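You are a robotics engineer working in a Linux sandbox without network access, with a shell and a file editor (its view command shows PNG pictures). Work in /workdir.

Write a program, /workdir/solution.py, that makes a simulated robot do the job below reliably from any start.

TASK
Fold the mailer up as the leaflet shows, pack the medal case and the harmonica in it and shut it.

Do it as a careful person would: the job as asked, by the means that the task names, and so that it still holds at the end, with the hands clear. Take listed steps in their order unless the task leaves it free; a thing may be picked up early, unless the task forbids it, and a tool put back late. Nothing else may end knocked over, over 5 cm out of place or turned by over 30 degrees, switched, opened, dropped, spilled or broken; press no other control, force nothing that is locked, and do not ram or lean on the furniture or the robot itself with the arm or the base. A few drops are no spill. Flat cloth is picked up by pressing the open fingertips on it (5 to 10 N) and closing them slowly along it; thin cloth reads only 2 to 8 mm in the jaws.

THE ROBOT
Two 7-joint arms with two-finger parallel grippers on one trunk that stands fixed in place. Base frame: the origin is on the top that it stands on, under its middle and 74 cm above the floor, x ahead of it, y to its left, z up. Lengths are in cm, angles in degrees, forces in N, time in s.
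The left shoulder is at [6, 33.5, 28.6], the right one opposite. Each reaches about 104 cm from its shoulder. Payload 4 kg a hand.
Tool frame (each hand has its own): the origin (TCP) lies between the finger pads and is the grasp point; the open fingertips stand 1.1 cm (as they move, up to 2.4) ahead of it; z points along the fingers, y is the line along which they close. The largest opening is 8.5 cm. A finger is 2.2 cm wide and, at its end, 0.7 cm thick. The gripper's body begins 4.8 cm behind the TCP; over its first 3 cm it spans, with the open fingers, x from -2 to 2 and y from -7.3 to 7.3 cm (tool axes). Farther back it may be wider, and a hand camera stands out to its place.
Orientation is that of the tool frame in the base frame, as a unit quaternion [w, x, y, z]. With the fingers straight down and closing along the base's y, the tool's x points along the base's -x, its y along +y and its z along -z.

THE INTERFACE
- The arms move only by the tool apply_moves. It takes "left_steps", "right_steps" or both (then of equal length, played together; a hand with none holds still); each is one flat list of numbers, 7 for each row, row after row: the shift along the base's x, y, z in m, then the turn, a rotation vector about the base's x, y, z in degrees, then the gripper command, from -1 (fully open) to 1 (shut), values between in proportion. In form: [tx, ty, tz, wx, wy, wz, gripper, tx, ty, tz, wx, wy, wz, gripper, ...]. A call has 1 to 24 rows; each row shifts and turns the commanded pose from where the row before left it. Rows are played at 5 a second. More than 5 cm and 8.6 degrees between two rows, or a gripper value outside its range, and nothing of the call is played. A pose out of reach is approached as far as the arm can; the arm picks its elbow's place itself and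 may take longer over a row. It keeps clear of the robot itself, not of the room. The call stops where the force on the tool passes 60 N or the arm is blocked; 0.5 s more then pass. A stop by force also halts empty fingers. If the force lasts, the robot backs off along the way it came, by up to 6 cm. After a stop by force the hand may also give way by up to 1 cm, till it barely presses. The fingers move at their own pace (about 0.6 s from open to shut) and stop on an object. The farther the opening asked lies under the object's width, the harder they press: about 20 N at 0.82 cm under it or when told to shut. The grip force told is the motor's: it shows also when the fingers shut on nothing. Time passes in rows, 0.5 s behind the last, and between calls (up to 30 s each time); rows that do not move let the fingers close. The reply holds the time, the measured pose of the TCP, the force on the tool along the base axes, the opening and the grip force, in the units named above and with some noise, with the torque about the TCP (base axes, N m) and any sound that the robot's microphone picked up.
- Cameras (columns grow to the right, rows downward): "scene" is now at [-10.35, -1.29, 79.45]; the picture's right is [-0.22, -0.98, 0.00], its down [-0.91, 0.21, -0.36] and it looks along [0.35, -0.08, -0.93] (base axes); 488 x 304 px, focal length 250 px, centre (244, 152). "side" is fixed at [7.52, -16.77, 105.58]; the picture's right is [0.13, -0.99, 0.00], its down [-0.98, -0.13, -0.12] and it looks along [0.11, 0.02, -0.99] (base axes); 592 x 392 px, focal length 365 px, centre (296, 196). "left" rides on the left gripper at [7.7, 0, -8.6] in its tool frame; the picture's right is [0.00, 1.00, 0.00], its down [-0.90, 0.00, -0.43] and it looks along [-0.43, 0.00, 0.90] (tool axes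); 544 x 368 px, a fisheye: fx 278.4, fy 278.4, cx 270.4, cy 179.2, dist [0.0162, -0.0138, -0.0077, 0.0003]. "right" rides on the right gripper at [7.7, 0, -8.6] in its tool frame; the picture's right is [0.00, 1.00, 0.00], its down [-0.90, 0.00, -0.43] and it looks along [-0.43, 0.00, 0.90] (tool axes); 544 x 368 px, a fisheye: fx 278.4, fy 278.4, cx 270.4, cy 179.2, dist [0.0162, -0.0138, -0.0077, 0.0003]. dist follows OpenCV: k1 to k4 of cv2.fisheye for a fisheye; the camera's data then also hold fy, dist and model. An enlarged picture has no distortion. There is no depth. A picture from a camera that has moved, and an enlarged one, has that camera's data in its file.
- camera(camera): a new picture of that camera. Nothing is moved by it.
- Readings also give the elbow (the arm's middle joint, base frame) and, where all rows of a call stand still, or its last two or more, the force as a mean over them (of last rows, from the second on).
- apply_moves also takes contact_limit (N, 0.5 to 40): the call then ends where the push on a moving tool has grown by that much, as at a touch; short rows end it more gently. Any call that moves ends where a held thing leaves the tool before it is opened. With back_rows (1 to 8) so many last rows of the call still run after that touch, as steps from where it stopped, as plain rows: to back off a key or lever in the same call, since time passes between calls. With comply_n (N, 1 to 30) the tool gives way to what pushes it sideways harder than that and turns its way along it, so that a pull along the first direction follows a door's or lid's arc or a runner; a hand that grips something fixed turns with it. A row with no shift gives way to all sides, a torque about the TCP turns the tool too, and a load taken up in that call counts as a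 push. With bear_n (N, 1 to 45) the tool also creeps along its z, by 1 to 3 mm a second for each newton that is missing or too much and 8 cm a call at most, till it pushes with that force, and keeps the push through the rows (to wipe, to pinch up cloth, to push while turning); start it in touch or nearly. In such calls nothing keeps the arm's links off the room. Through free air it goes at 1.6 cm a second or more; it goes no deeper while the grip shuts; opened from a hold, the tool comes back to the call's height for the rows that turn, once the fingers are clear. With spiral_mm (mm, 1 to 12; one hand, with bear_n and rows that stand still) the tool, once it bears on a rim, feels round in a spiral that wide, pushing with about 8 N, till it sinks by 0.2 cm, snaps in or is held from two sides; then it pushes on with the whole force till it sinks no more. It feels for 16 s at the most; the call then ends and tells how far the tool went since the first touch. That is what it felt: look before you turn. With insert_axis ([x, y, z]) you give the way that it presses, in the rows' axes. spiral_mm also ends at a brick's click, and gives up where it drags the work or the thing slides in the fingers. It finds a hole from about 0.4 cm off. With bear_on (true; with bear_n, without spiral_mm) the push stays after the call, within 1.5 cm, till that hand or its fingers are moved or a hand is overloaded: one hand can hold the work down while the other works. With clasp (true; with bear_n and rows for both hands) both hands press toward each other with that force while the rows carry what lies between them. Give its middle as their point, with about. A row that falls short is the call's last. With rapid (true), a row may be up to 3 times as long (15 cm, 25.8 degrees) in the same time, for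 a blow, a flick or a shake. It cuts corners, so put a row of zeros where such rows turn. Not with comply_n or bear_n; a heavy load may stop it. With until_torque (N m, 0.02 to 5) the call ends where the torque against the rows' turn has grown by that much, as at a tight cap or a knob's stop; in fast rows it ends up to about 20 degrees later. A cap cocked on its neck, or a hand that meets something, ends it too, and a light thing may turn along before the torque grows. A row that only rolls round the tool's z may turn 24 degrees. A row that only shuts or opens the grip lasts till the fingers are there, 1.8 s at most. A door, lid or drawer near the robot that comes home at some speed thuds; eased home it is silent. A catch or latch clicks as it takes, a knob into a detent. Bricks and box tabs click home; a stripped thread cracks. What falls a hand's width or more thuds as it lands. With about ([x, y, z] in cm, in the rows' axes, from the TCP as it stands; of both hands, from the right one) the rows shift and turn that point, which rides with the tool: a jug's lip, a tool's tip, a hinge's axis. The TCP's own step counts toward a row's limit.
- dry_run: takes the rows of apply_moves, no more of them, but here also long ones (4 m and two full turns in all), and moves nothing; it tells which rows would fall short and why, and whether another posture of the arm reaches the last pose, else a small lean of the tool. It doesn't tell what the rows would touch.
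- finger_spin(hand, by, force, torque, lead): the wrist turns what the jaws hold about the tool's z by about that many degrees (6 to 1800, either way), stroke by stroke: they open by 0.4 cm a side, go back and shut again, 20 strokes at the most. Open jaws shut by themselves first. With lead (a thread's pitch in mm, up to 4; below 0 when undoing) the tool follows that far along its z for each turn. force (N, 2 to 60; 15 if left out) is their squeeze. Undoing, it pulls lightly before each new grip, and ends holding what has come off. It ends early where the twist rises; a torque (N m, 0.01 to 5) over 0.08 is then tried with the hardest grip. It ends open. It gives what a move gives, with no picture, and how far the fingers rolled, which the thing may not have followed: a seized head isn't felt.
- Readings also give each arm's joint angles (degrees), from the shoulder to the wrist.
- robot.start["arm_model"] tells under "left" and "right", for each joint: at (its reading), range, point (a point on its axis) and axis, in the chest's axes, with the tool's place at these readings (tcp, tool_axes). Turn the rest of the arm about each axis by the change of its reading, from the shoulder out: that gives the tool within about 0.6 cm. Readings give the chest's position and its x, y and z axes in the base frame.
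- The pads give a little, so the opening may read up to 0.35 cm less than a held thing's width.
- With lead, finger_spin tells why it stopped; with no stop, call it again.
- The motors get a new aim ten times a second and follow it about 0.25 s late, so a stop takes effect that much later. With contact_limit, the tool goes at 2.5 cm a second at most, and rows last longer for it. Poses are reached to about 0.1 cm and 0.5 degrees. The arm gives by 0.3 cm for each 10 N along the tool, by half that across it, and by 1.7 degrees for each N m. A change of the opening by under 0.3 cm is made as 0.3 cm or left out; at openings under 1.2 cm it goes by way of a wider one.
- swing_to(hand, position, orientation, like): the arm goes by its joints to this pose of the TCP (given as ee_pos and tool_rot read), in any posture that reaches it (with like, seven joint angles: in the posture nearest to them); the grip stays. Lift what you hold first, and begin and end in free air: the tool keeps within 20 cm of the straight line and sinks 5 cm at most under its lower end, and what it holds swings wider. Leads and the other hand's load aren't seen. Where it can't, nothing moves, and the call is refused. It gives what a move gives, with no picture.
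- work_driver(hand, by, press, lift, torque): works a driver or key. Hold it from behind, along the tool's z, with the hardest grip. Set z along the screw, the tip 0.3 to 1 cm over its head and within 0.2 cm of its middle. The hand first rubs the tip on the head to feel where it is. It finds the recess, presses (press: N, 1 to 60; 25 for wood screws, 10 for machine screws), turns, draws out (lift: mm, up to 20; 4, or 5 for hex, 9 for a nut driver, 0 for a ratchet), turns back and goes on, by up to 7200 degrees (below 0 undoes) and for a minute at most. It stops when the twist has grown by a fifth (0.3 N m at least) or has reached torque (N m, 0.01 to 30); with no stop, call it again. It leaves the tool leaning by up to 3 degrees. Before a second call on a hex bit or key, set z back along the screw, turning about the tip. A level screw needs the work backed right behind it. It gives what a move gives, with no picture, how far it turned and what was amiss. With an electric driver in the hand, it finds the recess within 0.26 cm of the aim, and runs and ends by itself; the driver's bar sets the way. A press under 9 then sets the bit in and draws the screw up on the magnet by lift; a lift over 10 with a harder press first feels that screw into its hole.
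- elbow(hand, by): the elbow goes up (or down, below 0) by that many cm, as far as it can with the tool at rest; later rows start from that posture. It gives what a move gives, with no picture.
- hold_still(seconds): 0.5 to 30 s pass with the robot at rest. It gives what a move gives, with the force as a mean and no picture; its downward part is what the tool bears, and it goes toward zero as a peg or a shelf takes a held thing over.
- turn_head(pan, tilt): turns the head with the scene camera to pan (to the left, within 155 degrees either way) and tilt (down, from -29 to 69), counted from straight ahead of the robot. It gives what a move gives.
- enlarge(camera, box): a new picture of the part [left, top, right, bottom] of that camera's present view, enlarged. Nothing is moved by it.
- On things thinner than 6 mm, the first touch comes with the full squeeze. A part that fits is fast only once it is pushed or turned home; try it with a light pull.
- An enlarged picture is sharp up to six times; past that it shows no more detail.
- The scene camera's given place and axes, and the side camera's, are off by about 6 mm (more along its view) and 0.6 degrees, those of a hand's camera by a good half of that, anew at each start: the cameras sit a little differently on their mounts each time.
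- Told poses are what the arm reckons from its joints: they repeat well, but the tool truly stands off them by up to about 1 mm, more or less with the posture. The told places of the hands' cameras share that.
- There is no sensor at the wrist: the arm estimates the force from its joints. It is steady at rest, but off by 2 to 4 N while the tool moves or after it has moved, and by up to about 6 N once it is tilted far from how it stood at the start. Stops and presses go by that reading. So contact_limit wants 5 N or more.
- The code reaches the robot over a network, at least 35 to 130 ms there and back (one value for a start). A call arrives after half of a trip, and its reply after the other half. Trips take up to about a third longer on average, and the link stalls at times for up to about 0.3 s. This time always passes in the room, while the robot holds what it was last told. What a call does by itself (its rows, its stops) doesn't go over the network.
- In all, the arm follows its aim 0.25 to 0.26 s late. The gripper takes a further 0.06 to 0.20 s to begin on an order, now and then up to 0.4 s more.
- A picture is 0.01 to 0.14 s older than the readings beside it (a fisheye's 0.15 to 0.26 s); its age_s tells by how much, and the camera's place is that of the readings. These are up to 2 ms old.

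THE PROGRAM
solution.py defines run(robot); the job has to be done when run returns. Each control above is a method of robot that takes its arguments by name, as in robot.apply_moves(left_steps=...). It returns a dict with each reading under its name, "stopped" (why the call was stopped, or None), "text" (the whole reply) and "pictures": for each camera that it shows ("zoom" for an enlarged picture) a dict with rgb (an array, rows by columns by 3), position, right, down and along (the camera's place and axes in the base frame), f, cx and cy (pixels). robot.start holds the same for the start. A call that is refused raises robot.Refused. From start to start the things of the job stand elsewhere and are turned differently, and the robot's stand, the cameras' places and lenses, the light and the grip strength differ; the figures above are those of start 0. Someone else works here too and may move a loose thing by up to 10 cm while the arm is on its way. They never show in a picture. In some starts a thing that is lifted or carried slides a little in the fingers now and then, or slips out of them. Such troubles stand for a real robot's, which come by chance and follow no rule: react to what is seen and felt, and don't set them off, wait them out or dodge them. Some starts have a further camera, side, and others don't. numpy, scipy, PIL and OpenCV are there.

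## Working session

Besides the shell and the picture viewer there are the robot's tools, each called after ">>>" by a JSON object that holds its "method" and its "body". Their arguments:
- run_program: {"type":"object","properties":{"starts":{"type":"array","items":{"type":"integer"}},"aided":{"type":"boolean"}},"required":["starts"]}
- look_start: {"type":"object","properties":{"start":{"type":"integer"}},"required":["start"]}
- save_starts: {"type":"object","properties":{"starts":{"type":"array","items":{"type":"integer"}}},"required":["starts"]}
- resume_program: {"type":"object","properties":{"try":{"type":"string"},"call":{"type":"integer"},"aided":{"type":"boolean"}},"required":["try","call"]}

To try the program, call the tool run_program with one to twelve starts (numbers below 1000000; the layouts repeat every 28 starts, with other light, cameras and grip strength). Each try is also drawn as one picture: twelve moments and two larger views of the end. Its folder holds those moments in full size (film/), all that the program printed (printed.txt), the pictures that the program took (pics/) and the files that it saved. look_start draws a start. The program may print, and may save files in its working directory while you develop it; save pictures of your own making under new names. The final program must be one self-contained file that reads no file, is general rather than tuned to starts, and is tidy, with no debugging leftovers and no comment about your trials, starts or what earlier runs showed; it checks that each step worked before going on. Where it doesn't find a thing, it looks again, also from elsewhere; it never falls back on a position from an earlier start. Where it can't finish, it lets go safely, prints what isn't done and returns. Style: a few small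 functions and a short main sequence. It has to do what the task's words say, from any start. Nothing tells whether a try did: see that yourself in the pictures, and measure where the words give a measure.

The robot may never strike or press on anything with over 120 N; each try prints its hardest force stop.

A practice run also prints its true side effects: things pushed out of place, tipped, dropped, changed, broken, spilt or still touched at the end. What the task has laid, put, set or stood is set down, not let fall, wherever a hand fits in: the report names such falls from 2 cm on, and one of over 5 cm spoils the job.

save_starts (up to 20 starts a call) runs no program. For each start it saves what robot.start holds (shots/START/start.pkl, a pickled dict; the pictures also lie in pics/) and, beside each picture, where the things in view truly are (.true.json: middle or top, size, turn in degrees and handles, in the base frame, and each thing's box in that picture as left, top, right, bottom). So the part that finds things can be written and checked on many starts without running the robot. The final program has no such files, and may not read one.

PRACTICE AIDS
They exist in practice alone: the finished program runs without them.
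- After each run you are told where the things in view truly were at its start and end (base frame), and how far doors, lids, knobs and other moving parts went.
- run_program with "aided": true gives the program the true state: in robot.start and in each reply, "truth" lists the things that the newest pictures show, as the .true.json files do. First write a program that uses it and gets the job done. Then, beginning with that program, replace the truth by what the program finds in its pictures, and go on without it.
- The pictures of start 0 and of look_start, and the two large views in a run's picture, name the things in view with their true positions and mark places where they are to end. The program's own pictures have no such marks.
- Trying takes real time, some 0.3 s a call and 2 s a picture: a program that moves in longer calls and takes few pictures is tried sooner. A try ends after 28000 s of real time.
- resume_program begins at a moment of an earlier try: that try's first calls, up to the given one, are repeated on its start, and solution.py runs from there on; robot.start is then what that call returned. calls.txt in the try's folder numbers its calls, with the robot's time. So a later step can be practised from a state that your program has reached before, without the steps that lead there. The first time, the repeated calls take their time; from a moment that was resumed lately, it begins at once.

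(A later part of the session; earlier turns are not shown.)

```bash
cd /workdir; ls; ls dev; wc -l dev/*.py; cat dev/core.py
```

```text
dev
dev_old1
pics
runs
shots
solution.py
start0
v
cam.py
core.py
e1.py
e10.py
e11.py
e2.py
e3.py
e4.py
e5.py
e6.py
e7.py
e8.py
e9.py
eye0.py
geo.py
h.py
items.py
kin.py
lg
lid.py
main.py
mk
model.py
mont
ortho.py
steps.py
t.py
xlib.py
   11 dev/cam.py
  222 dev/core.py
   20 dev/e1.py
   45 dev/e10.py
   19 dev/e11.py
   20 dev/e2.py
   32 dev/e3.py
   47 dev/e4.py
   31 dev/e5.py
   18 dev/e6.py
   41 dev/e7.py
   20 dev/e8.py
   36 dev/e9.py
   25 dev/eye0.py
   48 dev/geo.py
   45 dev/h.py
  122 dev/items.py
   28 dev/kin.py
   69 dev/lid.py
  105 dev/main.py
   43 dev/model.py
   17 dev/ortho.py
  209 dev/steps.py
   21 dev/t.py
   92 dev/xlib.py
 1386 total
import itertools

import numpy as np
from scipy.spatial.transform import Rotation

SIDE = {"left": 1, "right": -1}
OTHER = {"left": "right", "right": "left"}
UP = np.array([0.0, 0.0, 1.0])
OPEN = 8.5
HALF_U, HALF_V, WALL, LID, LONG, CARD = 5.65, 9.33, 6.27, 10.96, 22.9, 0.3


class Trouble(Exception):
    pass


def vec(*a):
    return np.array(a, float)


def spin(deg):
    return Rotation.from_euler("z", deg, degrees=True).as_matrix()


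def polar(r, deg):
    return r * np.cos(np.radians(deg)), r * np.sin(np.radians(deg))


def wrap(deg):
    return (deg + 180) % 360 - 180


def azimuth(way):
    return np.degrees(np.arctan2(way[1], way[0]))


def aim(camera, lean_x=0.0, lean_y=0.0):
    """Fingers down, the camera toward that azimuth, the wrist leaning toward x and y."""
    lean = Rotation.from_rotvec([-lean_y, lean_x, 0], degrees=True).as_matrix()
    return lean @ spin(camera) @ np.diag([1.0, -1.0, -1.0])


def tips_ahead(gap):
    return 2.4 - 5.715 * (1 - np.sqrt(1 - ((max(gap, 0) / 2 - 0.62) / 5.715) ** 2))


def shoulder(hand):
    return vec(6, 33.5 * SIDE[hand], 28.6)


def bearing(hand, tip):
    return azimuth(tip - shoulder(hand))


def roll(hand, pose):
    """The camera's azimuth, counted from straight away from the shoulder; the wrist's range ends near 180."""
    tip, rot, _ = pose
    return wrap(azimuth((rot[0, 0] - rot[1, 1], rot[1, 0] + rot[0, 1])) - bearing(hand, tip))


def stretch(hand, tip, rot):
    return np.linalg.norm(tip - 33.0 * rot[:, 2] - shoulder(hand))


def easy(hand, tip, rot):
    """Whether the elbow need neither fold too tightly nor pass over the shoulder."""
    return stretch(hand, tip, rot) > 26.5 and stretch(hand, tip - 42 * UP, rot) > 37


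def unfolded(hand, pose, yaw=0.0, least=0):
    """The pose, tipped toward that azimuth just so far that the arm takes it easily."""
    tip, rot, gap = pose
    axis = np.cross(spin(yaw)[:, 0], rot[:, 2])
    for deg in range(least, 40):
        tipped = Rotation.from_rotvec(deg * axis / np.linalg.norm(axis), degrees=True).as_matrix() @ rot
        if easy(hand, tip, tipped):
            break
    return tip + UP * 1.1 * abs(tipped[2, 0]), tipped, gap


def raised(pose, by):
    return pose[0] + by * UP, *pose[1:]


def between(a, b, share):
    turn = Rotation.from_matrix(b[1] @ a[1].T).as_rotvec()
    return a[0] + share * (b[0] - a[0]), Rotation.from_rotvec(share * turn).as_matrix() @ a[1], a[2] + share * (b[2] - a[2])


class Frame:
    """A place on the table; side -1 mirrors it, so that one path serves both hands."""

    def __init__(self, x, y, yaw, side=1):
        self.x, self.y, self.yaw, self.side = x, y, yaw, side

    def of(self, hand):
        return Frame(self.x, self.y, self.yaw, SIDE[hand])

    def at(self, u, v, z=0.0):
        return vec(self.x, self.y, 0) + spin(self.yaw) @ vec(u, v * self.side, z)

    def beyond(self, u, v, turn=0.0):
        return Frame(*self.at(u, v)[:2], wrap(self.yaw + turn * self.side), self.side)

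    def pose(self, u, v, z, camera, lean_u=0.0, lean_v=0.0, gap=0.0):
        return self.at(u, v, z), spin(self.yaw) @ aim(camera * self.side, lean_u, lean_v * self.side), gap


def aside(hand):
    return Frame(0, 0, 0).of(hand).pose(14, 68, 22, -20)


class Arms:
    """Moves the hands along lists of poses: (middle of the fingertips, orientation, opening)."""

    def __init__(self, robot):
        self.robot, self.now = robot, robot.start
        self.gap = {h: robot.start[h + "_finger_gap"] for h in SIDE}
        self.sent = {}
        self.heard = ""

    def call(self, name, **args):
        reply = getattr(self.robot, name)(**args)
        if "left_ee_pos" in reply:
            self.now = reply
        self.heard += reply["text"]
        return reply

    def tcp(self, hand):
        w, x, y, z = self.now[hand + "_tool_rot"]
        return vec(*self.now[hand + "_ee_pos"]), Rotation.from_quat([x, y, z, w]).as_matrix()

    def pose(self, hand, shift=(0, 0, 0), gap=None):
        place, rot = self.tcp(hand)
        gap = self.gap[hand] if gap is None else gap
        return place + tips_ahead(gap) * rot[:, 2] + shift, rot, gap

    def rows(self, paths, step, turn, go_on):
        last = {h: self.sent[h] if go_on and h in self.sent else self.tcp(h) for h in paths}
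        gaps, rows = dict(self.gap), {h: [] for h in paths}
        for poses in zip(*paths.values()):
            legs = {}
            for hand, (tip, rot, gap) in zip(paths, poses):
                place = tip - tips_ahead(gap) * rot[:, 2]
                legs[hand] = (place - last[hand][0], Rotation.from_matrix(rot @ last[hand][1].T).as_rotvec(degrees=True), gap)
                last[hand] = place, rot
            n = int(max(max(np.linalg.norm(d) / step, np.linalg.norm(w) / turn) for d, w, _ in legs.values())) + 1
            for hand, (d, w, gap) in legs.items():
                grips = np.clip(1 - 2 * np.linspace(gaps[hand], gap, n + 1)[1:] / OPEN, -1, 1)
                rows[hand] += [[*d / n / 100, *w / n, g] for g in grips]
                gaps[hand] = gap
        return rows, last

    def move(self, paths, step=3.5, turn=8.0, go_on=False, **options):
        """True if the whole way was gone."""
        rows, last = self.rows(paths, step, turn, go_on)
        self.sent = {}
        for first in range(0, len(next(iter(rows.values()))), 24):
            part = {h: r[first:first + 24] for h, r in rows.items()}
            reply = self.call("apply_moves", **{h + "_steps": np.ravel(r).tolist() for h, r in part.items()}, **options)
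            self.gap.update({h: OPEN * (1 - r[-1][6]) / 2 for h, r in part.items()})
            if reply["stopped"] or "out of reach" in reply["text"]:
                return False
        if "bear_n" not in options:
            self.sent = last
        return True

    def go(self, hand, *poses, **options):
        return self.move({hand: poses}, **options)

    def insist(self, hand, *poses, go_on=True, **options):
        """Go on where card that slides between the pads is taken for a lost thing."""
        for _ in range(5):
            done = self.go(hand, *poses, go_on=go_on, **options)
            if "left the tool" not in str(self.now["stopped"]):
                break
        return done

    def wait(self, seconds):
        self.call("hold_still", seconds=seconds)

    def press(self, hand, force):
        self.go(hand, *[self.pose(hand)] * 6, bear_n=force, bear_on=True)

    def glide(self, hand, *corners, exact=True):
        """Through free air, in short legs, each tipped away from the shoulder where it must be."""
        way = []
        for p, q in zip((self.pose(hand), *corners), corners):
            count = int(max(np.linalg.norm(q[0] - p[0]) / 4, np.degrees(Rotation.from_matrix(q[1] @ p[1].T).magnitude()) / 7.5)) + 1
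            way += [between(p, q, (i + 1) / count) for i in range(count)]
        way = [p if easy(hand, *p[:2]) else unfolded(hand, p, bearing(hand, p[0])) for p in way]
        return self.go(hand, *way[:-1], corners[-1] if exact else way[-1], step=4.8, turn=8.5)

    def reach(self, hand, pose, height):
        """Up to that height, across (round the arm's base and the post), and down to the pose."""
        first, last = ((np.append(p[0][:2], max(height, p[0][2])), p[1], p[2]) for p in (self.pose(hand), pose))
        a, b = first[0], last[0]
        bends = [(x, y) for x, y, gate in ((31, 38 * SIDE[hand], 0), (23, 0, 8)) if min(a[1], b[1]) + gate < y < max(a[1], b[1]) - gate]
        bends = sorted(bends, key=lambda p: abs(p[1] - a[1])) or [(a + b)[:2] / 2]
        self.glide(hand, first, exact=False)
        for i, bend in enumerate(bends):
            share = (i + 1) / (len(bends) + 1)
            tip = vec(*bend, height if len(bends) > 1 else min(a[2], b[2]))
            self.glide(hand, (tip, aim(bearing(hand, tip) + (1 - share) * roll(hand, first) + share * roll(hand, last)), pose[2]), exact=False)
            self.call("elbow", hand=hand, by=40)
        return self.glide(hand, last, pose)

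    def swing(self, hand, pose, posture):
        x, y, z, w = Rotation.from_matrix(pose[1]).as_quat()
        place = pose[0] - tips_ahead(self.gap[hand]) * pose[1][:, 2]
        self.call("swing_to", hand=hand, position=place.tolist(), orientation=[w, x, y, z], like=posture)
        self.sent = {}

    def lift(self, hand, by=1.5):
        self.insist(hand, self.pose(hand, by * UP), go_on=False)

    def rest(self, hand, height=12):
        self.reach(hand, (*aside(hand)[:2], self.gap[hand]), height)

    def hold(self, hand, pose, height, force=30):
        self.reach(hand, raised(pose, 0.5), height)
        self.press(hand, force)
```

```bash
cd /workdir; cat dev/h.py dev/mk dev/lg dev/eye0.py dev/main.py
```

```text
import pickle,sys
def short(n): return ''.join(w[0] if w not in ('lid','left') else {'lid':'D','left':'L'}[w] for w in n.split()[1:]).upper()
LOG=open('log.txt','w'); REC=open('rec.pkl','wb')
def log(*a):
    print(*[np.round(x,1) if isinstance(x,(np.ndarray,float)) else x for x in a],file=LOG); LOG.flush()
class Dev(Arms):
    quiet=False; strict=True; last=[]
    def __init__(s,robot):
        super().__init__(robot); s.T={}; s.n=0; s.rec=[]; s.take(robot.start)
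    def take(s,r):
        s.seen={t['name']:t for t in r.get('truth') or []} or getattr(s,'seen',{})
        s.T.update(s.seen)
    def call(s,name,**k):
        s.n+=1; r=super().call(name,**k); s.take(r)
        if name in('apply_moves','swing_to','hold_still'):
            extra=[l for l in r['text'].split('\n') if l.strip() and not l.startswith(('t:','left_','right_','chest','head pan','stops so far')) and 'joints allow' not in l]
            hs=[h for h in SIDE if h+'_steps' in k or k.get('hand')==h]
            s.last=hs or s.last
            if (extra or not s.quiet or any(abs(s.swivel(h))>50 for h in hs)) and not(len(extra)==1 and 'held thing' in extra[0]): log(f"#{s.n} t={r['t']:.0f}",*[f"{h[0]}{np.round(s.pose(h,gap=r[h+'_finger_gap'])[0],1).tolist()} F{[round(x) for x in r[h+'_wrist_force']]} g{r[h+'_finger_gap']:.1f} j{','.join(str(round(x)) for x in r[h+'_joint angles'])} sw{s.swivel(h):.0f}" for h in hs],*[e.replace('out of reach, approached as far as the arm can','OOR').replace('the force on the tool changed by as much as was asked; the commanded pose now lies on the row','touch')[:120] for e in extra])
        return r
    def move(s,paths,**k):
        for h,ps in paths.items():
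            m=min(stretch(h,p[0],p[1]) for p in ps)
            if m<25: log('  ! stretch',h,m)
        ok=super().move(paths,**k)
        if not ok and s.strict and 'held thing' not in str(s.now['stopped']) and 'contact_limit' not in k: s.snap('ABORT'); raise SystemExit
        return ok
    def keep(s,tag,**k):
        r=s.call('enlarge' if 'box' in k else 'camera',**k)
        s.rec.append(dict(n=s.n,tag=tag,T=dict(s.T),seen=list(s.seen),pics=r.get('pictures'),now={k:v for k,v in s.now.items() if k not in('pictures','truth')}))
        pickle.dump(s.rec[-1],REC); REC.flush(); return r
    def snap(s,tag='',cam='scene'):
        if not(s.rec and s.rec[-1]['n']==s.n): s.keep('snap '+tag,camera=cam)
        m=s.T.get('mailer'); st={short(n):round(t['now']) for n,t in sorted(s.T.items()) if 'now' in t and n.startswith('mailer')}
        st['box']=m and (*m['centre'][:2],wrap(m['yaw']+90),m['tilt'])
        for n in('medal case','harmonica'):
            if n in s.T: st[n[:4]]=(*s.T[n]['centre'],s.T[n]['yaw'],s.T[n]['tilt'])
        old=getattr(s,'st',{}); s.st=st
        log(f"#{s.n} t{s.now['t']:.0f}",tag,' '.join(f'{k}={v}'.replace(' ','') for k,v in st.items() if old.get(k,0)!=v),*[f"{h[0]}F{[round(x) for x in s.now[h+'_wrist_force']]}g{s.now[h+'_finger_gap']:.1f}".replace(' ','') for h in s.last if max(map(abs,s.now[h+'_wrist_force']))>3 or s.now[h+'_gripper_force']>5 and s.now[h+'_finger_gap']>.1])
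    def swivel(s,h):
        p,R=s.tcp(h); e=p-30.95*R[:,2]-shoulder(h); e/=np.linalg.norm(e); up=UP-e*e[2]; up/=np.linalg.norm(up); d=vec(*s.now[h+'_elbow'])-shoulder(h)
        return SIDE[h]*np.degrees(np.arctan2(d@np.cross(up,e),d@up))
    def box(s):
        m=s.T['mailer']; return Frame(*m['centre'][:2],wrap(m['yaw']+90))
#!/bin/sh
cd /workdir/dev; f=""; for a in "$@"; do f="$f $a.py"; done; cat core.py h.py $f > /workdir/solution.py
#!/bin/sh
d=$(ls -d /workdir/runs/* | sort -V | tail -1); cat $d/log.txt


class Eye:
    """aided stand-in"""
    def __init__(s,arms):
        s.a=arms; s.places={}; s.room=None
    def survey(s):
        a=s.a; a.call('turn_head',pan=0,tilt=69)
        for c in ('scene','left','right'): a.keep('survey',camera=c)
        for n in SIZE: s.places[n]=s.frame(n)
        b=a.box(); s.forward=abs(b.yaw)>90
        s.room=(21 if b.x<10 else 31) if s.forward else (37 if b.x<5 else 42)
        return s.box(b)
    def frame(s,n):
        t=s.a.T[n]; return Frame(*t['centre'][:2],t['yaw'])
    def bare(s,p):
        return p.x<s.room-6 and (p.y<0)==s.forward and abs(p.y)<56
    def box(s,guess,tag='box'):
        s.a.keep(tag,camera='scene',box=[124,50,364,230]); s.a.snap(tag); return s.a.box()
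    def item(s,n,hand=None):
        s.turn_before=s.places[n].yaw
        for c in ([hand] if hand else ('scene','left','right')): s.a.keep('item '+n,camera=c)
        s.places[n]=s.frame(n); return s.places[n]
    def angle(s,n):
        return s.a.st[n]


def clear_arms(arms):
    for hand in SIDE:
        arms.swing(hand, raised(aside(hand), 6), ASIDE_POSTURE)
        arms.go(hand, aside(hand))


def clear_table(arms, eye, turned):
    for item in SIZE:
        for _ in range(4):
            place = eye.item(item)
            if not in_the_way(place, turned) and best_grip(item, place, PACKING_GRIPS[item]):
                break
            park(arms, eye, item, turned)
            arms.snap('parked')


def drag_to(arms, eye, box, x, y, lid_up=False):
    for _ in range(6):
        shift = vec(x - box.x, y - box.y)
        if abs(shift[0]) < 1.5 and abs(shift[1]) < 2.5:
            break
        spot = box.at(0.3, -3) if lid_up else vec(max(box.x, 13), box.y)
        drag(arms, "right" if box.y > 0 else "left", spot, shift * min(1 if lid_up else 1.25, 18 / np.linalg.norm(shift)))
        box = eye.box(box, 'dragged')
    return box


def raise_walls(arms, eye, box, work):
    turned = abs(box.yaw) > 90
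    if turned:
        box = drag_to(arms, eye, box, min(20, eye.room - 4), 0)
    else:
        box = drag_to(arms, eye, box, eye.room - 34, -10)
        prise_lid(arms, box)
        box = drag_to(arms, eye, eye.box(box, 'lid up'), 25, 0, True)
    f = own_side(box)
    arms.hold("left", f.pose(2 if turned else 1, -4.1, CARD, 0, gap=OPEN), 12, 38)
    f = own_side(eye.box(box, 'held'))
    lift_front_wall(arms, f)
    arms.lift("left")
    arms.rest("left")
    work = Frame(work.x, work.y, work.yaw, f.side)
    carry(arms, "right", handle_pose, f, *[Frame(max(work.x + 0.5, 20), 5.65, 90, f.side)][:turned], work)
    box = eye.box(work, 'carried')
    hold_flap(arms, "left", box)
    crease_front_wall(arms, Frame(box.x, box.y, box.yaw, f.side))
    arms.rest("right")
    box = eye.box(box, 'front')
    crease_back_wall(arms, box, 0 if turned else eye.angle('BW') + 0.7 * eye.angle('D') - 7)
    arms.rest("right", 27)
    arms.lift("left")
    arms.rest("left")
    return eye.box(box, 'walls')


def build_side(arms, eye, hand, box):
    for end in (1, -1):
        box = eye.box(box, 'before ear')
        fold_ear(arms, hand, box, end)
        arms.rest(hand)
    box = eye.box(box, 'ears')
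    prise_inner_wall(arms, hand, box)
    arms.heard = ""
    roll_side(arms, hand, box)
    seat_tabs(arms, hand, box)
    log('CLICK' if 'click' in arms.heard else 'NO CLICK')
    arms.rest(hand)
    return eye.box(box, 'side')


def close_box(arms, eye, box, middle):
    hold_wall(arms, box, middle)
    box = eye.box(box, 'held')
    lid = eye.angle('BW') + eye.angle('D')
    hem_wing(arms, "left", box, lid)
    let_go_of_wall(arms, box)
    hem_wing(arms, "right", box, lid)
    let_go_of_wing(arms, "right", box, lid)
    shut_lid(arms, box, lid)
    eye.box(box, 'shut')


def run(robot):
    arms = Dev(robot); arms.quiet=True
    eye = Eye(arms)
    clear_arms(arms)
    box = eye.survey()
    x = min(21.5, eye.room - 3)
    clear_table(arms, eye, abs(box.yaw) > 90)
    box = raise_walls(arms, eye, eye.box(box), Frame(x, 3, 15))
    hold_floor(arms, "left", box)
    box = build_side(arms, eye, "right", box)
    arms.lift("left")
    arms.rest("left")
    hold_wall(arms, eye.box(box), Frame(x, -3, -15))
    box = build_side(arms, eye, "left", Frame(x, -3, -15))
    arms.lift("right", 0.6)
    carry(arms, "right", side_grip, box, Frame(x, 0, 0))
    let_go_of_wall(arms, Frame(x, 0, 0))
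    for item in SIZE:
        box = eye.box(box)
        put_in(arms, eye, item, box)
    close_box(arms, eye, eye.box(box, 'packed'), Frame(x, 0, 0))
```

```bash
cd /workdir; cat dev/items.py dev/lid.py
```

```text
SIZE = {"medal case": (8.8, 5.2, 1.9), "harmonica": (10.2, 2.7, 1.9)}
GRIP_HEIGHT = {"medal case": 0.3, "harmonica": 0.6}
PACKING_GRIPS = {"medal case": [(0, lean) for lean in (12, 16, 8, 20)], "harmonica": [(0, lean) for lean in range(-12, 29, 4)]}
ANY_GRIP = [(skew, lean) for skew in (0, -12, 12, -24, 24) for lean in range(-48, 37, 4)]


def grip_pose(item, place, lean, spare=3.0, lift=0.0):
    """Across the item, with the camera toward the place's u and the hand leaning that way."""
    return place.pose(0, 0, GRIP_HEIGHT[item] + abs(polar(1.1, lean)[1]) + lift, 0, lean, gap=SIZE[item][1] + spare)


def hand_balls(pose):
    """Balls that cover the hand: their middles and radii."""
    tip, rot, gap = pose
    pairs = [(0, gap / 2 + 0.3, 2.2, 1.2), (0, gap / 2 + 1.5, 5, 1.8), (0, 5.2, 8.7, 2.1), (5, 2.5, 19, 2.4)]
    singles = [(7.5, 0, 12.4, 2.6), (-3.2, 0, 12.4, 2.6), (0, 0, 10, 3.8), (0, 0, 17, 4.3), (0, 0, 25, 4.6), (0, 0, 33, 4.6)]
    balls = np.array(singles + pairs + [(x, -y, back, r) for x, y, back, r in pairs])
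    return tip + balls[:, :3] * (1, 1, -1) @ rot.T, balls[:, 3]


def clearance(hand, pose):
    """How far the arm stays from the table, the post and the arms' bases; below 0 if it cannot take the pose."""
    if not easy(hand, *pose[:2]) or stretch(hand, *pose[:2]) > 70.5 or abs(roll(hand, pose)) > 150:
        return -1
    middles, radii = hand_balls(pose)
    wrist = middles[5]
    forearm = [wrist + share * (shoulder(hand) - wrist) + 15 * UP for share in (0.15, 0.3, 0.45, 0.6)]
    middles, radii = np.vstack([middles, forearm]), np.append(radii, [5] * 4)
    gaps = [(middles[:, 2] - radii)[radii > 2].min()]
    for x, y, radius, top in ((0, 0, 5, 14), (-4, 0, 3.5, 80), (*shoulder(hand)[:2], 4.7, 22), (*shoulder(OTHER[hand])[:2], 5.5, 80)):
        beside = np.hypot(middles[:, 0] - x, middles[:, 1] - y) - radius
        gaps.append((np.maximum(beside, middles[:, 2] - top) - radii).min())
    return min(gaps)


def best_grip(item, place, ways):
    """The hand, the place turned the way that its camera is to look, and the lean; None if no hand fits."""
    best, grip = -99, None
    for hand, turn, (skew, lean) in itertools.product(SIDE, (0, 180), ways):
        turned = place.beyond(0, 0, turn + skew)
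        room = clearance(hand, grip_pose(item, turned, lean))
        merit = min(room, 3) - abs(lean) / 40 - abs(skew) / 12 - abs(place.y - 33 * SIDE[hand]) / 200
        if room > 0.7 and merit > best:
            best, grip = merit, (hand, turned, lean)
    return grip


def holds(arms, hand, item):
    return abs(arms.now[hand + "_finger_gap"] - SIZE[item][1]) < 0.7


def pick_up(arms, eye, item, ways):
    """The hand and its lean with the item lifted a little, or None if it was missed or had been moved."""
    grip = best_grip(item, eye.item(item), ways)
    if not grip:
        raise Trouble(f"no hand can get at the {item}")
    hand, place, lean = grip
    arms.reach(hand, grip_pose(item, place, lean, lift=4), 26)
    found = eye.item(item, hand)
    place = Frame(found.x, found.y, place.yaw + wrap(2 * (found.yaw - eye.turn_before)) / 2)
    if clearance(hand, grip_pose(item, place, lean)) > 0:
        arms.go(hand, *[grip_pose(item, place, lean, lift=z) for z in (4, 2.5)], step=2)
        if arms.go(hand, grip_pose(item, place, lean), step=0.5, contact_limit=12):
            arms.go(hand, *[grip_pose(item, place, lean, -1.3)] * 4, step=0.3, go_on=True)
        arms.go(hand, arms.pose(hand, 3.5 * UP), step=1)
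    if holds(arms, hand, item) and arms.gap[hand] < SIZE[item][1]:
        return hand, lean
    arms.rest(hand, 26)
    return None


def set_down(arms, hand, item, place, lean, height=0.0, spare=1.6):
    arms.go(hand, grip_pose(item, place, lean, -1.3, height + 1.2), step=1)
    arms.go(hand, grip_pose(item, place, lean, -1.3, height - 0.1), step=0.3, contact_limit=7)
    arms.go(hand, *[arms.pose(hand, gap=SIZE[item][1] + spare)] * 4)


def in_the_way(place, turned):
    """Whether the blank will sweep over the place; it needs more room where it has to be turned round."""
    return -36 < place.y < 33 or turned and place.y > 0 and np.hypot(place.x - 22, place.y) < 42


def parking_place(eye, item, hand, lean, turned):
    other = next(eye.places[name] for name in SIZE if name != item)
    spots = [Frame(x, y, yaw) for x in range(12, 29, 2) for y in range(-60, 61, 2) for yaw in range(0, 360, 30)]
    for spot in sorted(spots, key=lambda p: np.hypot(p.x - 24, p.y)):
        if in_the_way(spot, turned) or np.hypot(spot.x - other.x, spot.y - other.y) < 13 or not eye.bare(spot):
            continue
        if clearance(hand, grip_pose(item, spot, lean)) > 1.5 and best_grip(item, spot, PACKING_GRIPS[item][:3]):
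            return spot
    raise Trouble(f"no free place for the {item}")


def park(arms, eye, item, turned):
    held = pick_up(arms, eye, item, ANY_GRIP)
    if held:
        hand, lean = held
        spot = parking_place(eye, item, hand, lean, turned)
        if arms.reach(hand, grip_pose(item, spot, lean, -1.3, 3), 6):
            set_down(arms, hand, item, spot, lean)
        arms.rest(hand, 14)


def put_in(arms, eye, item, box):
    """The case lies on the floor and the harmonica across it, since the hand does not fit beside the case."""
    held = pick_up(arms, eye, item, PACKING_GRIPS[item])
    if not held:
        return
    hand, lean = held
    side = np.sign(arms.pose(hand)[0][1] - box.y)
    if item == "medal case":
        lean, turn, u, height, spare = 12, 180, 0.3, CARD, 1.6
    else:
        turn, u, height, spare = -90 * SIDE[hand], -1.9, CARD + SIZE["medal case"][2], 0.9
    way = [grip_pose(item, box.beyond(*p, turn), lean, -1.3, z) for *p, z in ((-3, 21 * side, 9), (-3, 0, 9), (u - 0.4, 0, 7.5))]
    if arms.reach(hand, way[0], 5) and arms.go(hand, *way[1:], step=2):
        set_down(arms, hand, item, box.beyond(u, 0, turn), lean, height, spare)
        arms.snap('set down')
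        arms.go(hand, *[(*p[:2], arms.gap[hand]) for p in way[:0:-1]], step=2)
    arms.rest(hand, 12 if side == SIDE[hand] or arms.gap[hand] > SIZE[item][1] else 26)


def on_lid(deg, along, ahead=0.0):
    """u and z of a point so far up the lid, which stands at deg, and so far in front of it."""
    cos, sin = polar(1, deg)
    return HALF_U + along * cos - ahead * sin, WALL + 0.15 + along * sin + ahead * cos


def wing_pose(f, lid, v, front, rear=-2.0):
    """The hand level from the side, its camera below and its pads so far in front of the lid."""
    u, z = on_lid(lid, 7.4, (front + rear) / 2)
    (du, dz), (cos, sin) = polar(1, lid), polar(1, 6)
    inward, along = f.at(0, -1) - f.at(0, 0), f.at(du, 0, dz) - f.at(0, 0)
    camera, fingers = sin * inward - cos * along, cos * inward + sin * along
    return f.at(u, v, z), np.column_stack([camera, np.cross(fingers, camera), fingers]), front - rear


WING_WAY = [(17, -2), (12, -2), (11.8, 0.8), (10.7, 2.9), (8.9, 3.7), (7, 3.6), (5.3, 2.5), (4.8, 1.2, -1.2)]
LEVEL_POSTURE = [-42, 76, 1, 120, -48, 85, 15]
ASIDE_POSTURE = [-75, 8, 6, 108, 0, 64, 100]


def hem_pose(f, lid, v=4.8):
    return wing_pose(f, lid, v, 0.15, 0.15)


def hem_wing(arms, hand, box, lid):
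    """Fold the wing right over and pinch it flat to the lid, so that it springs back only to a little past square."""
    f = box.of(hand)
    arms.swing(hand, raised(wing_pose(f, lid, 24, -2), 4), LEVEL_POSTURE)
    arms.go(hand, *[wing_pose(f, lid, *p) for p in WING_WAY], step=1)
    arms.insist(hand, *[hem_pose(f, lid)] * 4)
    arms.snap('hem')
    arms.wait(8)


def let_go_of_wing(arms, hand, box, lid, v=4.8):
    f = box.of(hand)
    arms.insist(hand, *[wing_pose(f, lid, v, 0.9, -2.2)] * 3)
    arms.insist(hand, wing_pose(f, lid, 14, 0.9, -2.2), step=1)
    arms.go(hand, raised(wing_pose(f, lid, 24, 0.9, -2.2), 5))
    arms.swing(hand, aside(hand), ASIDE_POSTURE)
    arms.snap('wing done')


def tuck_pose(box, lid, deg, r=3.6):
    """An upright finger's edge on the tuck, which is folded by deg."""
    u, z = on_lid(lid, LID + polar(r, deg)[0], polar(r, deg)[1])
    return box.pose(u - 1.25, 3, z, 0)


def shut_lid(arms, box, lid):
    """The left hand steers the lid by its hem, while the right one folds the tuck, guides it in and presses the lid home."""
    f = box.of("left")
    arms.insist("left", *[wing_pose(f, lid, v, 0.8, -0.5) for v in (4.8, 4.8, 4.8, 6.3, 6.3)], *[hem_pose(f, lid, 6.3)] * 4)
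    arms.insist("left", *[hem_pose(f, a, 6.3) for a in np.linspace(lid, 145, 12)], step=1)
    arms.reach("right", raised(tuck_pose(box, 145, 0, 3), 3), 22)
    arms.go("right", *[tuck_pose(box, 145, a) for a in (0, 20, 40, 55, 70, 85, 95, 105, 115)], step=1, go_on=True)
    arms.snap('tuck')
    way = [(150, 115), (155, 112), (160, 100)]
    arms.move({"left": [hem_pose(f, a, 6.3) for a, _ in way], "right": [tuck_pose(box, *p, 3) for p in way]}, step=0.5, go_on=True)
    arms.snap('in')
    u, z = on_lid(160, 9, -0.15)
    arms.go("right", *[box.pose(*p, 0) for p in ((-8, 3, 9), (-8, 1, 13), (u - 1.1, 0, 13), (u - 1.1, 0, z - 0.1))], step=2, go_on=True)
    let_go_of_wing(arms, "left", box, 160, 6.3)
    arms.go("right", box.pose(-3.8, 0, 6.2, 0), step=0.4)
    arms.wait(6)
    arms.go("right", box.pose(-3.8, 0, 12, 0), step=1)
    arms.rest("right")
```

```bash
cd /workdir; cat dev/steps.py
```

```text
def blend(a, b, count=12):
    return [Frame(a.x + k * (b.x - a.x), a.y + k * (b.y - a.y), a.yaw + k * wrap(b.yaw - a.yaw), a.side) for k in np.linspace(0, 1, count)]


def by_finger(pose, other_toward):
    """The pose that puts one finger's tip, not the middle, at the place; the other finger lies toward that point."""
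    tip, rot, gap = pose
    return tip + np.sign(rot[:, 1] @ (other_toward - tip)) * gap / 2 * rot[:, 1], rot, gap


def drag(arms, hand, spot, shift):
    """Press the open fingertips on the card and slide it over the table; it follows only in part."""
    pose = Frame(*spot[:2], 0).of(hand).pose(0, 0, CARD, -90, gap=OPEN)
    arms.hold(hand, pose, 12, 22)
    tip, rot, gap = arms.pose(hand)
    arms.go(hand, (tip + np.append(shift, 0), rot, gap), step=1.2, bear_n=22)
    arms.lift(hand)
    arms.rest(hand)


def hold_flap(arms, hand, box, v=19.5, gap=6.0, force=30):
    pose = box.of(hand).pose(0, v, CARD, 90, gap=gap)
    if not easy(hand, *pose[:2]):
        pose = unfolded(hand, pose, box.yaw - 90 * SIDE[hand])
    arms.hold(hand, pose, 9, force)


def behind_lid(box, deg, r, lag=0.0, v=0.0):
    out, up = polar(r, deg)
    return box.pose(HALF_U + out + 1.1, v, up - lag, 0)


def prise_lid(arms, box):
    """Stand the flat lid and back wall half up, so that the blank can go forward."""
    hold_flap(arms, "left", box, 21, 7, 38)
    arms.reach("right", behind_lid(box, 0, LONG + 1, v=4), 12)
    way = [behind_lid(box, a, LONG - np.interp(a, (20, 45), (1.3, 0.4)), np.interp(a, (20, 45), (0, 1.8)), 4) for a in (0, 0, 0, 0, 0.3, 0.6, 1, 1.5, *range(2, 105, 2))]
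    arms.go("right", *way[:14], step=0.6, go_on=True)
    arms.snap('lid10')
    arms.go("right", *way[14:28], step=0.6, go_on=True)
    arms.snap('lid40')
    arms.go("right", *way[28:], step=1.6, go_on=True)
    arms.snap('lid104')
    arms.wait(8)
    arms.go("right", *way[:34:-2], raised(way[34], 8), step=3.5, go_on=True)
    arms.rest("right", 24)
    arms.lift("left")
    arms.rest("left", 16)


def own_side(box):
    """The box's frame with v toward the right of the table."""
    return Frame(box.x, box.y, box.yaw, -1 if abs(box.yaw) < 90 else 1)


def handle_pose(f, gap=0.0):
    return f.pose(-HALF_U, 5.5, 2.9, -90, gap=gap)


def at_front_wall(f, deg, r, lag=0.0, lean=-6.0, gap=4.0):
    """The outer pad's tip on the front wall, which stands at deg, so far from its crease."""
    out, up = polar(r, deg)
    return by_finger(f.pose(-HALF_U - out, 5.5, up - lag, -90, lean, gap=gap), f.at(20, 0))


def lift_front_wall(arms, f):
    """Drag the flat front wall's edge up with one pad, catch it with the pad's face, and end pinching it upright."""
    arms.reach("right", at_front_wall(f, 0, WALL + 0.8), 10)
    arms.go("right", *[at_front_wall(f, a, WALL - 1.1) for a in (0, 0, 0, 0, 1, 2, 4, 6, *range(9, 40, 3))], step=0.6, go_on=True)
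    arms.snap('fw39')
    arms.go("right", *[at_front_wall(f, a, WALL + 0.8, lag) for a, lag in ((39, 0), (28, 0), (17, 1.4))], step=1, go_on=True)
    arms.snap('fw17')
    push = [at_front_wall(f, a, WALL - np.interp(a, (20, 60), (0.4, 0)), np.interp(a, (50, 88), (1.3, 3.37)), np.interp(a, (30, 70), (-6, 0)),
                          np.interp(a, (50, 88), (4, 2))) for a in (17, 20, *range(23, 89, 5))]
    arms.go("right", *push, handle_pose(f, 0.3), *[handle_pose(f)] * 3, step=0.6, go_on=True)
    arms.snap('pinched')


def carry(arms, hand, grip, *stations):
    frames = [f for a, b in zip(stations, stations[1:]) for f in blend(a, b)]
    return arms.insist(hand, *map(grip, frames), step=1.5, turn=5, go_on=False)


def crease_front_wall(arms, f):
    """Fold the front wall far past upright, so that it stays up when it springs back."""
    way = [at_front_wall(f, a, r, lean=0, gap=gap) for a, r, gap in ((86, 2.9, 1.5), (86, 2.9, 4), (95, 3.6, 4), (110, 4.2, 4), (125, 4.6, 4), (141, 4.8, 4))]
    arms.insist("right", *way[:2], step=0.5, go_on=False)
    arms.go("right", *way[2:], step=0.7, go_on=True)
    arms.snap('fw over')
    arms.wait(8)
    arms.go("right", *way[:1:-1], *[at_front_wall(f, 70, 4, lag, 0) for lag in (0, -6)], step=1.2, go_on=True)
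    arms.snap('fw')


def crease_back_wall(arms, box, start):
    """Take the lid over by its edge, and press the back wall far past upright from behind."""
    up = [behind_lid(box, a, LONG - 0.4, 1.8) for a in np.arange(start, 121, 4)]
    over = [behind_lid(box, *p) for p in ((122, 16), (122, 7.5), (135, 6.6), (144, 6))]
    arms.reach("right", behind_lid(box, start, LONG + 1.3, 1.8), 12 if start == 0 else 26)
    arms.go("right", *up, *over, step=1.6, go_on=True)
    arms.snap('bw over')
    arms.wait(8)
    arms.go("right", *over[::-1], *[behind_lid(box, a, LONG - 0.4, 1.8) for a in range(120, 69, -10)], behind_lid(box, 70, 29), step=2, go_on=True)
    arms.snap('bw')


def hold_floor(arms, hand, box):
    arms.hold(hand, box.of(hand).pose(-2.3, 9.3, CARD, 180, 5, gap=OPEN), 10, 38)


EAR_WAY = [(-2.8, 16), (-2.8, 13.1), (-1.25, 13.1), (1, 12.9), (2.5, 11.5), (3.4, 9.6), (4, 7.7), (3.3, 6.0), (2.3, 5.4)]


def ear_pose(hand, box, end, inward, v, z=2.9):
    """A shut finger by the front (end -1) or back (end 1) ear; at the back the hand leans out, under the lid's wing."""
    f = box.of(hand)
    if end > 0:
        return unfolded(hand, f.pose(5.8 - inward, v, z, 180, 0, 58), box.yaw, int(np.interp(inward, (-2, 2), (-16, 0))))
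    return unfolded(hand, f.pose(inward - 5.8, v + 0.6, z, 180), box.yaw, -3)


def fold_ear(arms, hand, box, end):
    """Fold the ear far in; then stroke its top edge inward, which sets its wall upright again."""
    way = [ear_pose(hand, box, end, *p) for p in EAR_WAY]
    arms.reach(hand, way[0], 13)
    arms.go(hand, *way[1:], step=1, go_on=True)
    arms.snap('ear155')
    arms.wait(8)
    arms.go(hand, *way[:4:-1], *[ear_pose(hand, box, end, *p) for p in ((3.4, 12), (3.4, 12, 8.5), (2.1, 8, 8.5))], step=1.5, go_on=True)
    low = 5.85 + 0.1 * end
    arms.go(hand, *[ear_pose(hand, box, end, d, 8, z) for d, z in [(2.1, low + 0.55)] * 2 + [(3.9, low)] * 2], step=0.5, go_on=True)
    arms.go(hand, ear_pose(hand, box, end, 3.9, 8, 8.5), ear_pose(hand, box, end, 2.2, 16, 8.5), go_on=True)
    arms.snap('ear')


def edge_pose(crease, length, deg, lag=0.0):
    """The outer pad at the edge of a flap that stands at deg; the crease's frame points out along the flat flap."""
    out, up = polar(length, deg)
    return by_finger(crease.pose(out, 0, up - lag, 90, 6, gap=4), crease.at(-20, 0))


def prise_inner_wall(arms, hand, box):
    """Drag the flat flap's edge up with the pad, let it spring back, and bend it farther with the pad's face."""
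    crease = box.of(hand).beyond(0.6, 16.03, 90)
    arms.reach(hand, edge_pose(crease, WALL + 0.8, 0), 10)
    arms.go(hand, *[edge_pose(crease, WALL - 1.1, a) for a in (0, 0, 0, 0, 1, 2, 4, 6, *range(9, 52, 3))], step=0.6, go_on=True)
    arms.snap('p1')
    arms.go(hand, *[edge_pose(crease, WALL + 0.8, *p) for p in ((51, 0), (28, 0), (8, 0.8))], step=1, go_on=True)
    arms.go(hand, *[edge_pose(crease, WALL - 0.5, a, np.interp(a, (40, 65), (0.65, 1.6))) for a in (8, 8, 10, *range(15, 71, 5))], step=0.6, go_on=True)
    arms.snap('p3')
    arms.go(hand, *[edge_pose(crease, WALL + 0.8, a, 1.6) for a in (70, 50, 25)], step=1.5, go_on=True)
    arms.snap('p4')


def straddle(hand, box, inner, inner_z, outer, outer_z):
    """The two pads' tips at these distances from the box's middle and these heights."""
    lean, gap = azimuth((outer - inner, inner_z - outer_z)), np.hypot(outer - inner, inner_z - outer_z)
    return unfolded(hand, box.of(hand).pose(-0.3, (inner + outer) / 2, (inner_z + outer_z) / 2, 180, 0, lean, gap), box.yaw, -9)


SCOOP_WAY = [(23.5, 0.7, 10), (22.4, 0.7, 10), (21.4, 1.6, 14), (20.3, 3.1, 18), (17.6, 5.7, 12)]
RAISE_WAY = [(13.9, 7.9, 14.5, 7.9), (10.3, 8.7, 13, 8.7), (7.3, 8.3, 11.5, 8.3), (6, 8.2, 8.55, 7.6)]
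CRUSH_WAY = [(6, 7.8, 8.55, 7.15), (5.9, 7.2, 8.45, 6.6), (5.7, 6.6, 8.3, 6.25), (5.7, 6.6, 8.3, 6.25)]
STRADDLE_WAY = [(5.8, 6.75, 8.35, 7.15), (5.8, 6.7, 12.3, 7.3), (5.8, 6.7, 12.3, 5.85), (5.6, 6.6, 9.6, 5.9), (8.1, 6.7, 9.6, 6.3)]
WIPE_WAY = [(8.1, 6.0, 9.6, 5.65), (8.1, 5.1, 9.6, 5.0), (8.1, 4.2, 9.6, 4.2), (7.8, 3, 9.6, 3), (7.3, 1.2, 9.6, 1.2)]
SEAT_WAY = [(7.5, 2.8, 10.2, 2.8), *[(8.62, 2.8, 9.38, 2.8)] * 4, (8.62, 1.8, 9.38, 1.8), (8.62, 0.7, 9.38, 0.7), *[(7.5, 1, 10.5, 1)] * 3, (7.5, 8, 10.5, 8)]


def roll_side(arms, hand, box):
    """Scoop the side up, crush its top creases, and wipe the inner wall down inside."""
    scoop = [unfolded(hand, box.of(hand).pose(-0.3, v, z, 180, 0, lean), box.yaw, -9) for v, z, lean in SCOOP_WAY]
    arms.reach(hand, scoop[0], 5)
    arms.go(hand, *scoop[1:], *[straddle(hand, box, *p) for p in RAISE_WAY], step=1, go_on=True)
    arms.snap('up')
    for part in CRUSH_WAY, STRADDLE_WAY:
        arms.go(hand, *[straddle(hand, box, *p) for p in part], step=0.5, go_on=True)
        arms.snap('part')
    for p in WIPE_WAY:
        arms.insist(hand, straddle(hand, box, *p), step=0.5)
    arms.snap('wiped')


def seat_tabs(arms, hand, box):
    """Stroke the double wall down in a light pinch and press on its top."""
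    for p in SEAT_WAY:
        arms.insist(hand, straddle(hand, box, *p), step=0.5)
    arms.snap('stroked')
    arms.go(hand, *[straddle(hand, box, 8.9, z, 8.9, z) for z in (8, 8, 8, 8, 6.9, 6.2, 6.2, 6.2, 8.5)], step=0.4, go_on=True)
    arms.snap('seated')


def side_grip(box, gap=0.0, z=0.9):
    return box.of("right").pose(-2.5, 9.0, z, 180, 4, gap=gap)


def hold_wall(arms, box, target):
    """The right hand takes the box by its finished wall, slides it to the target and holds it down there."""
    arms.reach("right", side_grip(box, 3.4, 8), 9)
    arms.go("right", side_grip(box, 3.4), *[side_grip(box)] * 4, step=1.5, go_on=True)
    carry(arms, "right", side_grip, box, target)
    arms.press("right", 30)


def let_go_of_wall(arms, box):
    arms.lift("right", 0.6)
    arms.insist("right", *[side_grip(box, 3, 1.2)] * 3, side_grip(box, 3, 9), go_on=False)
    arms.rest("right")
```

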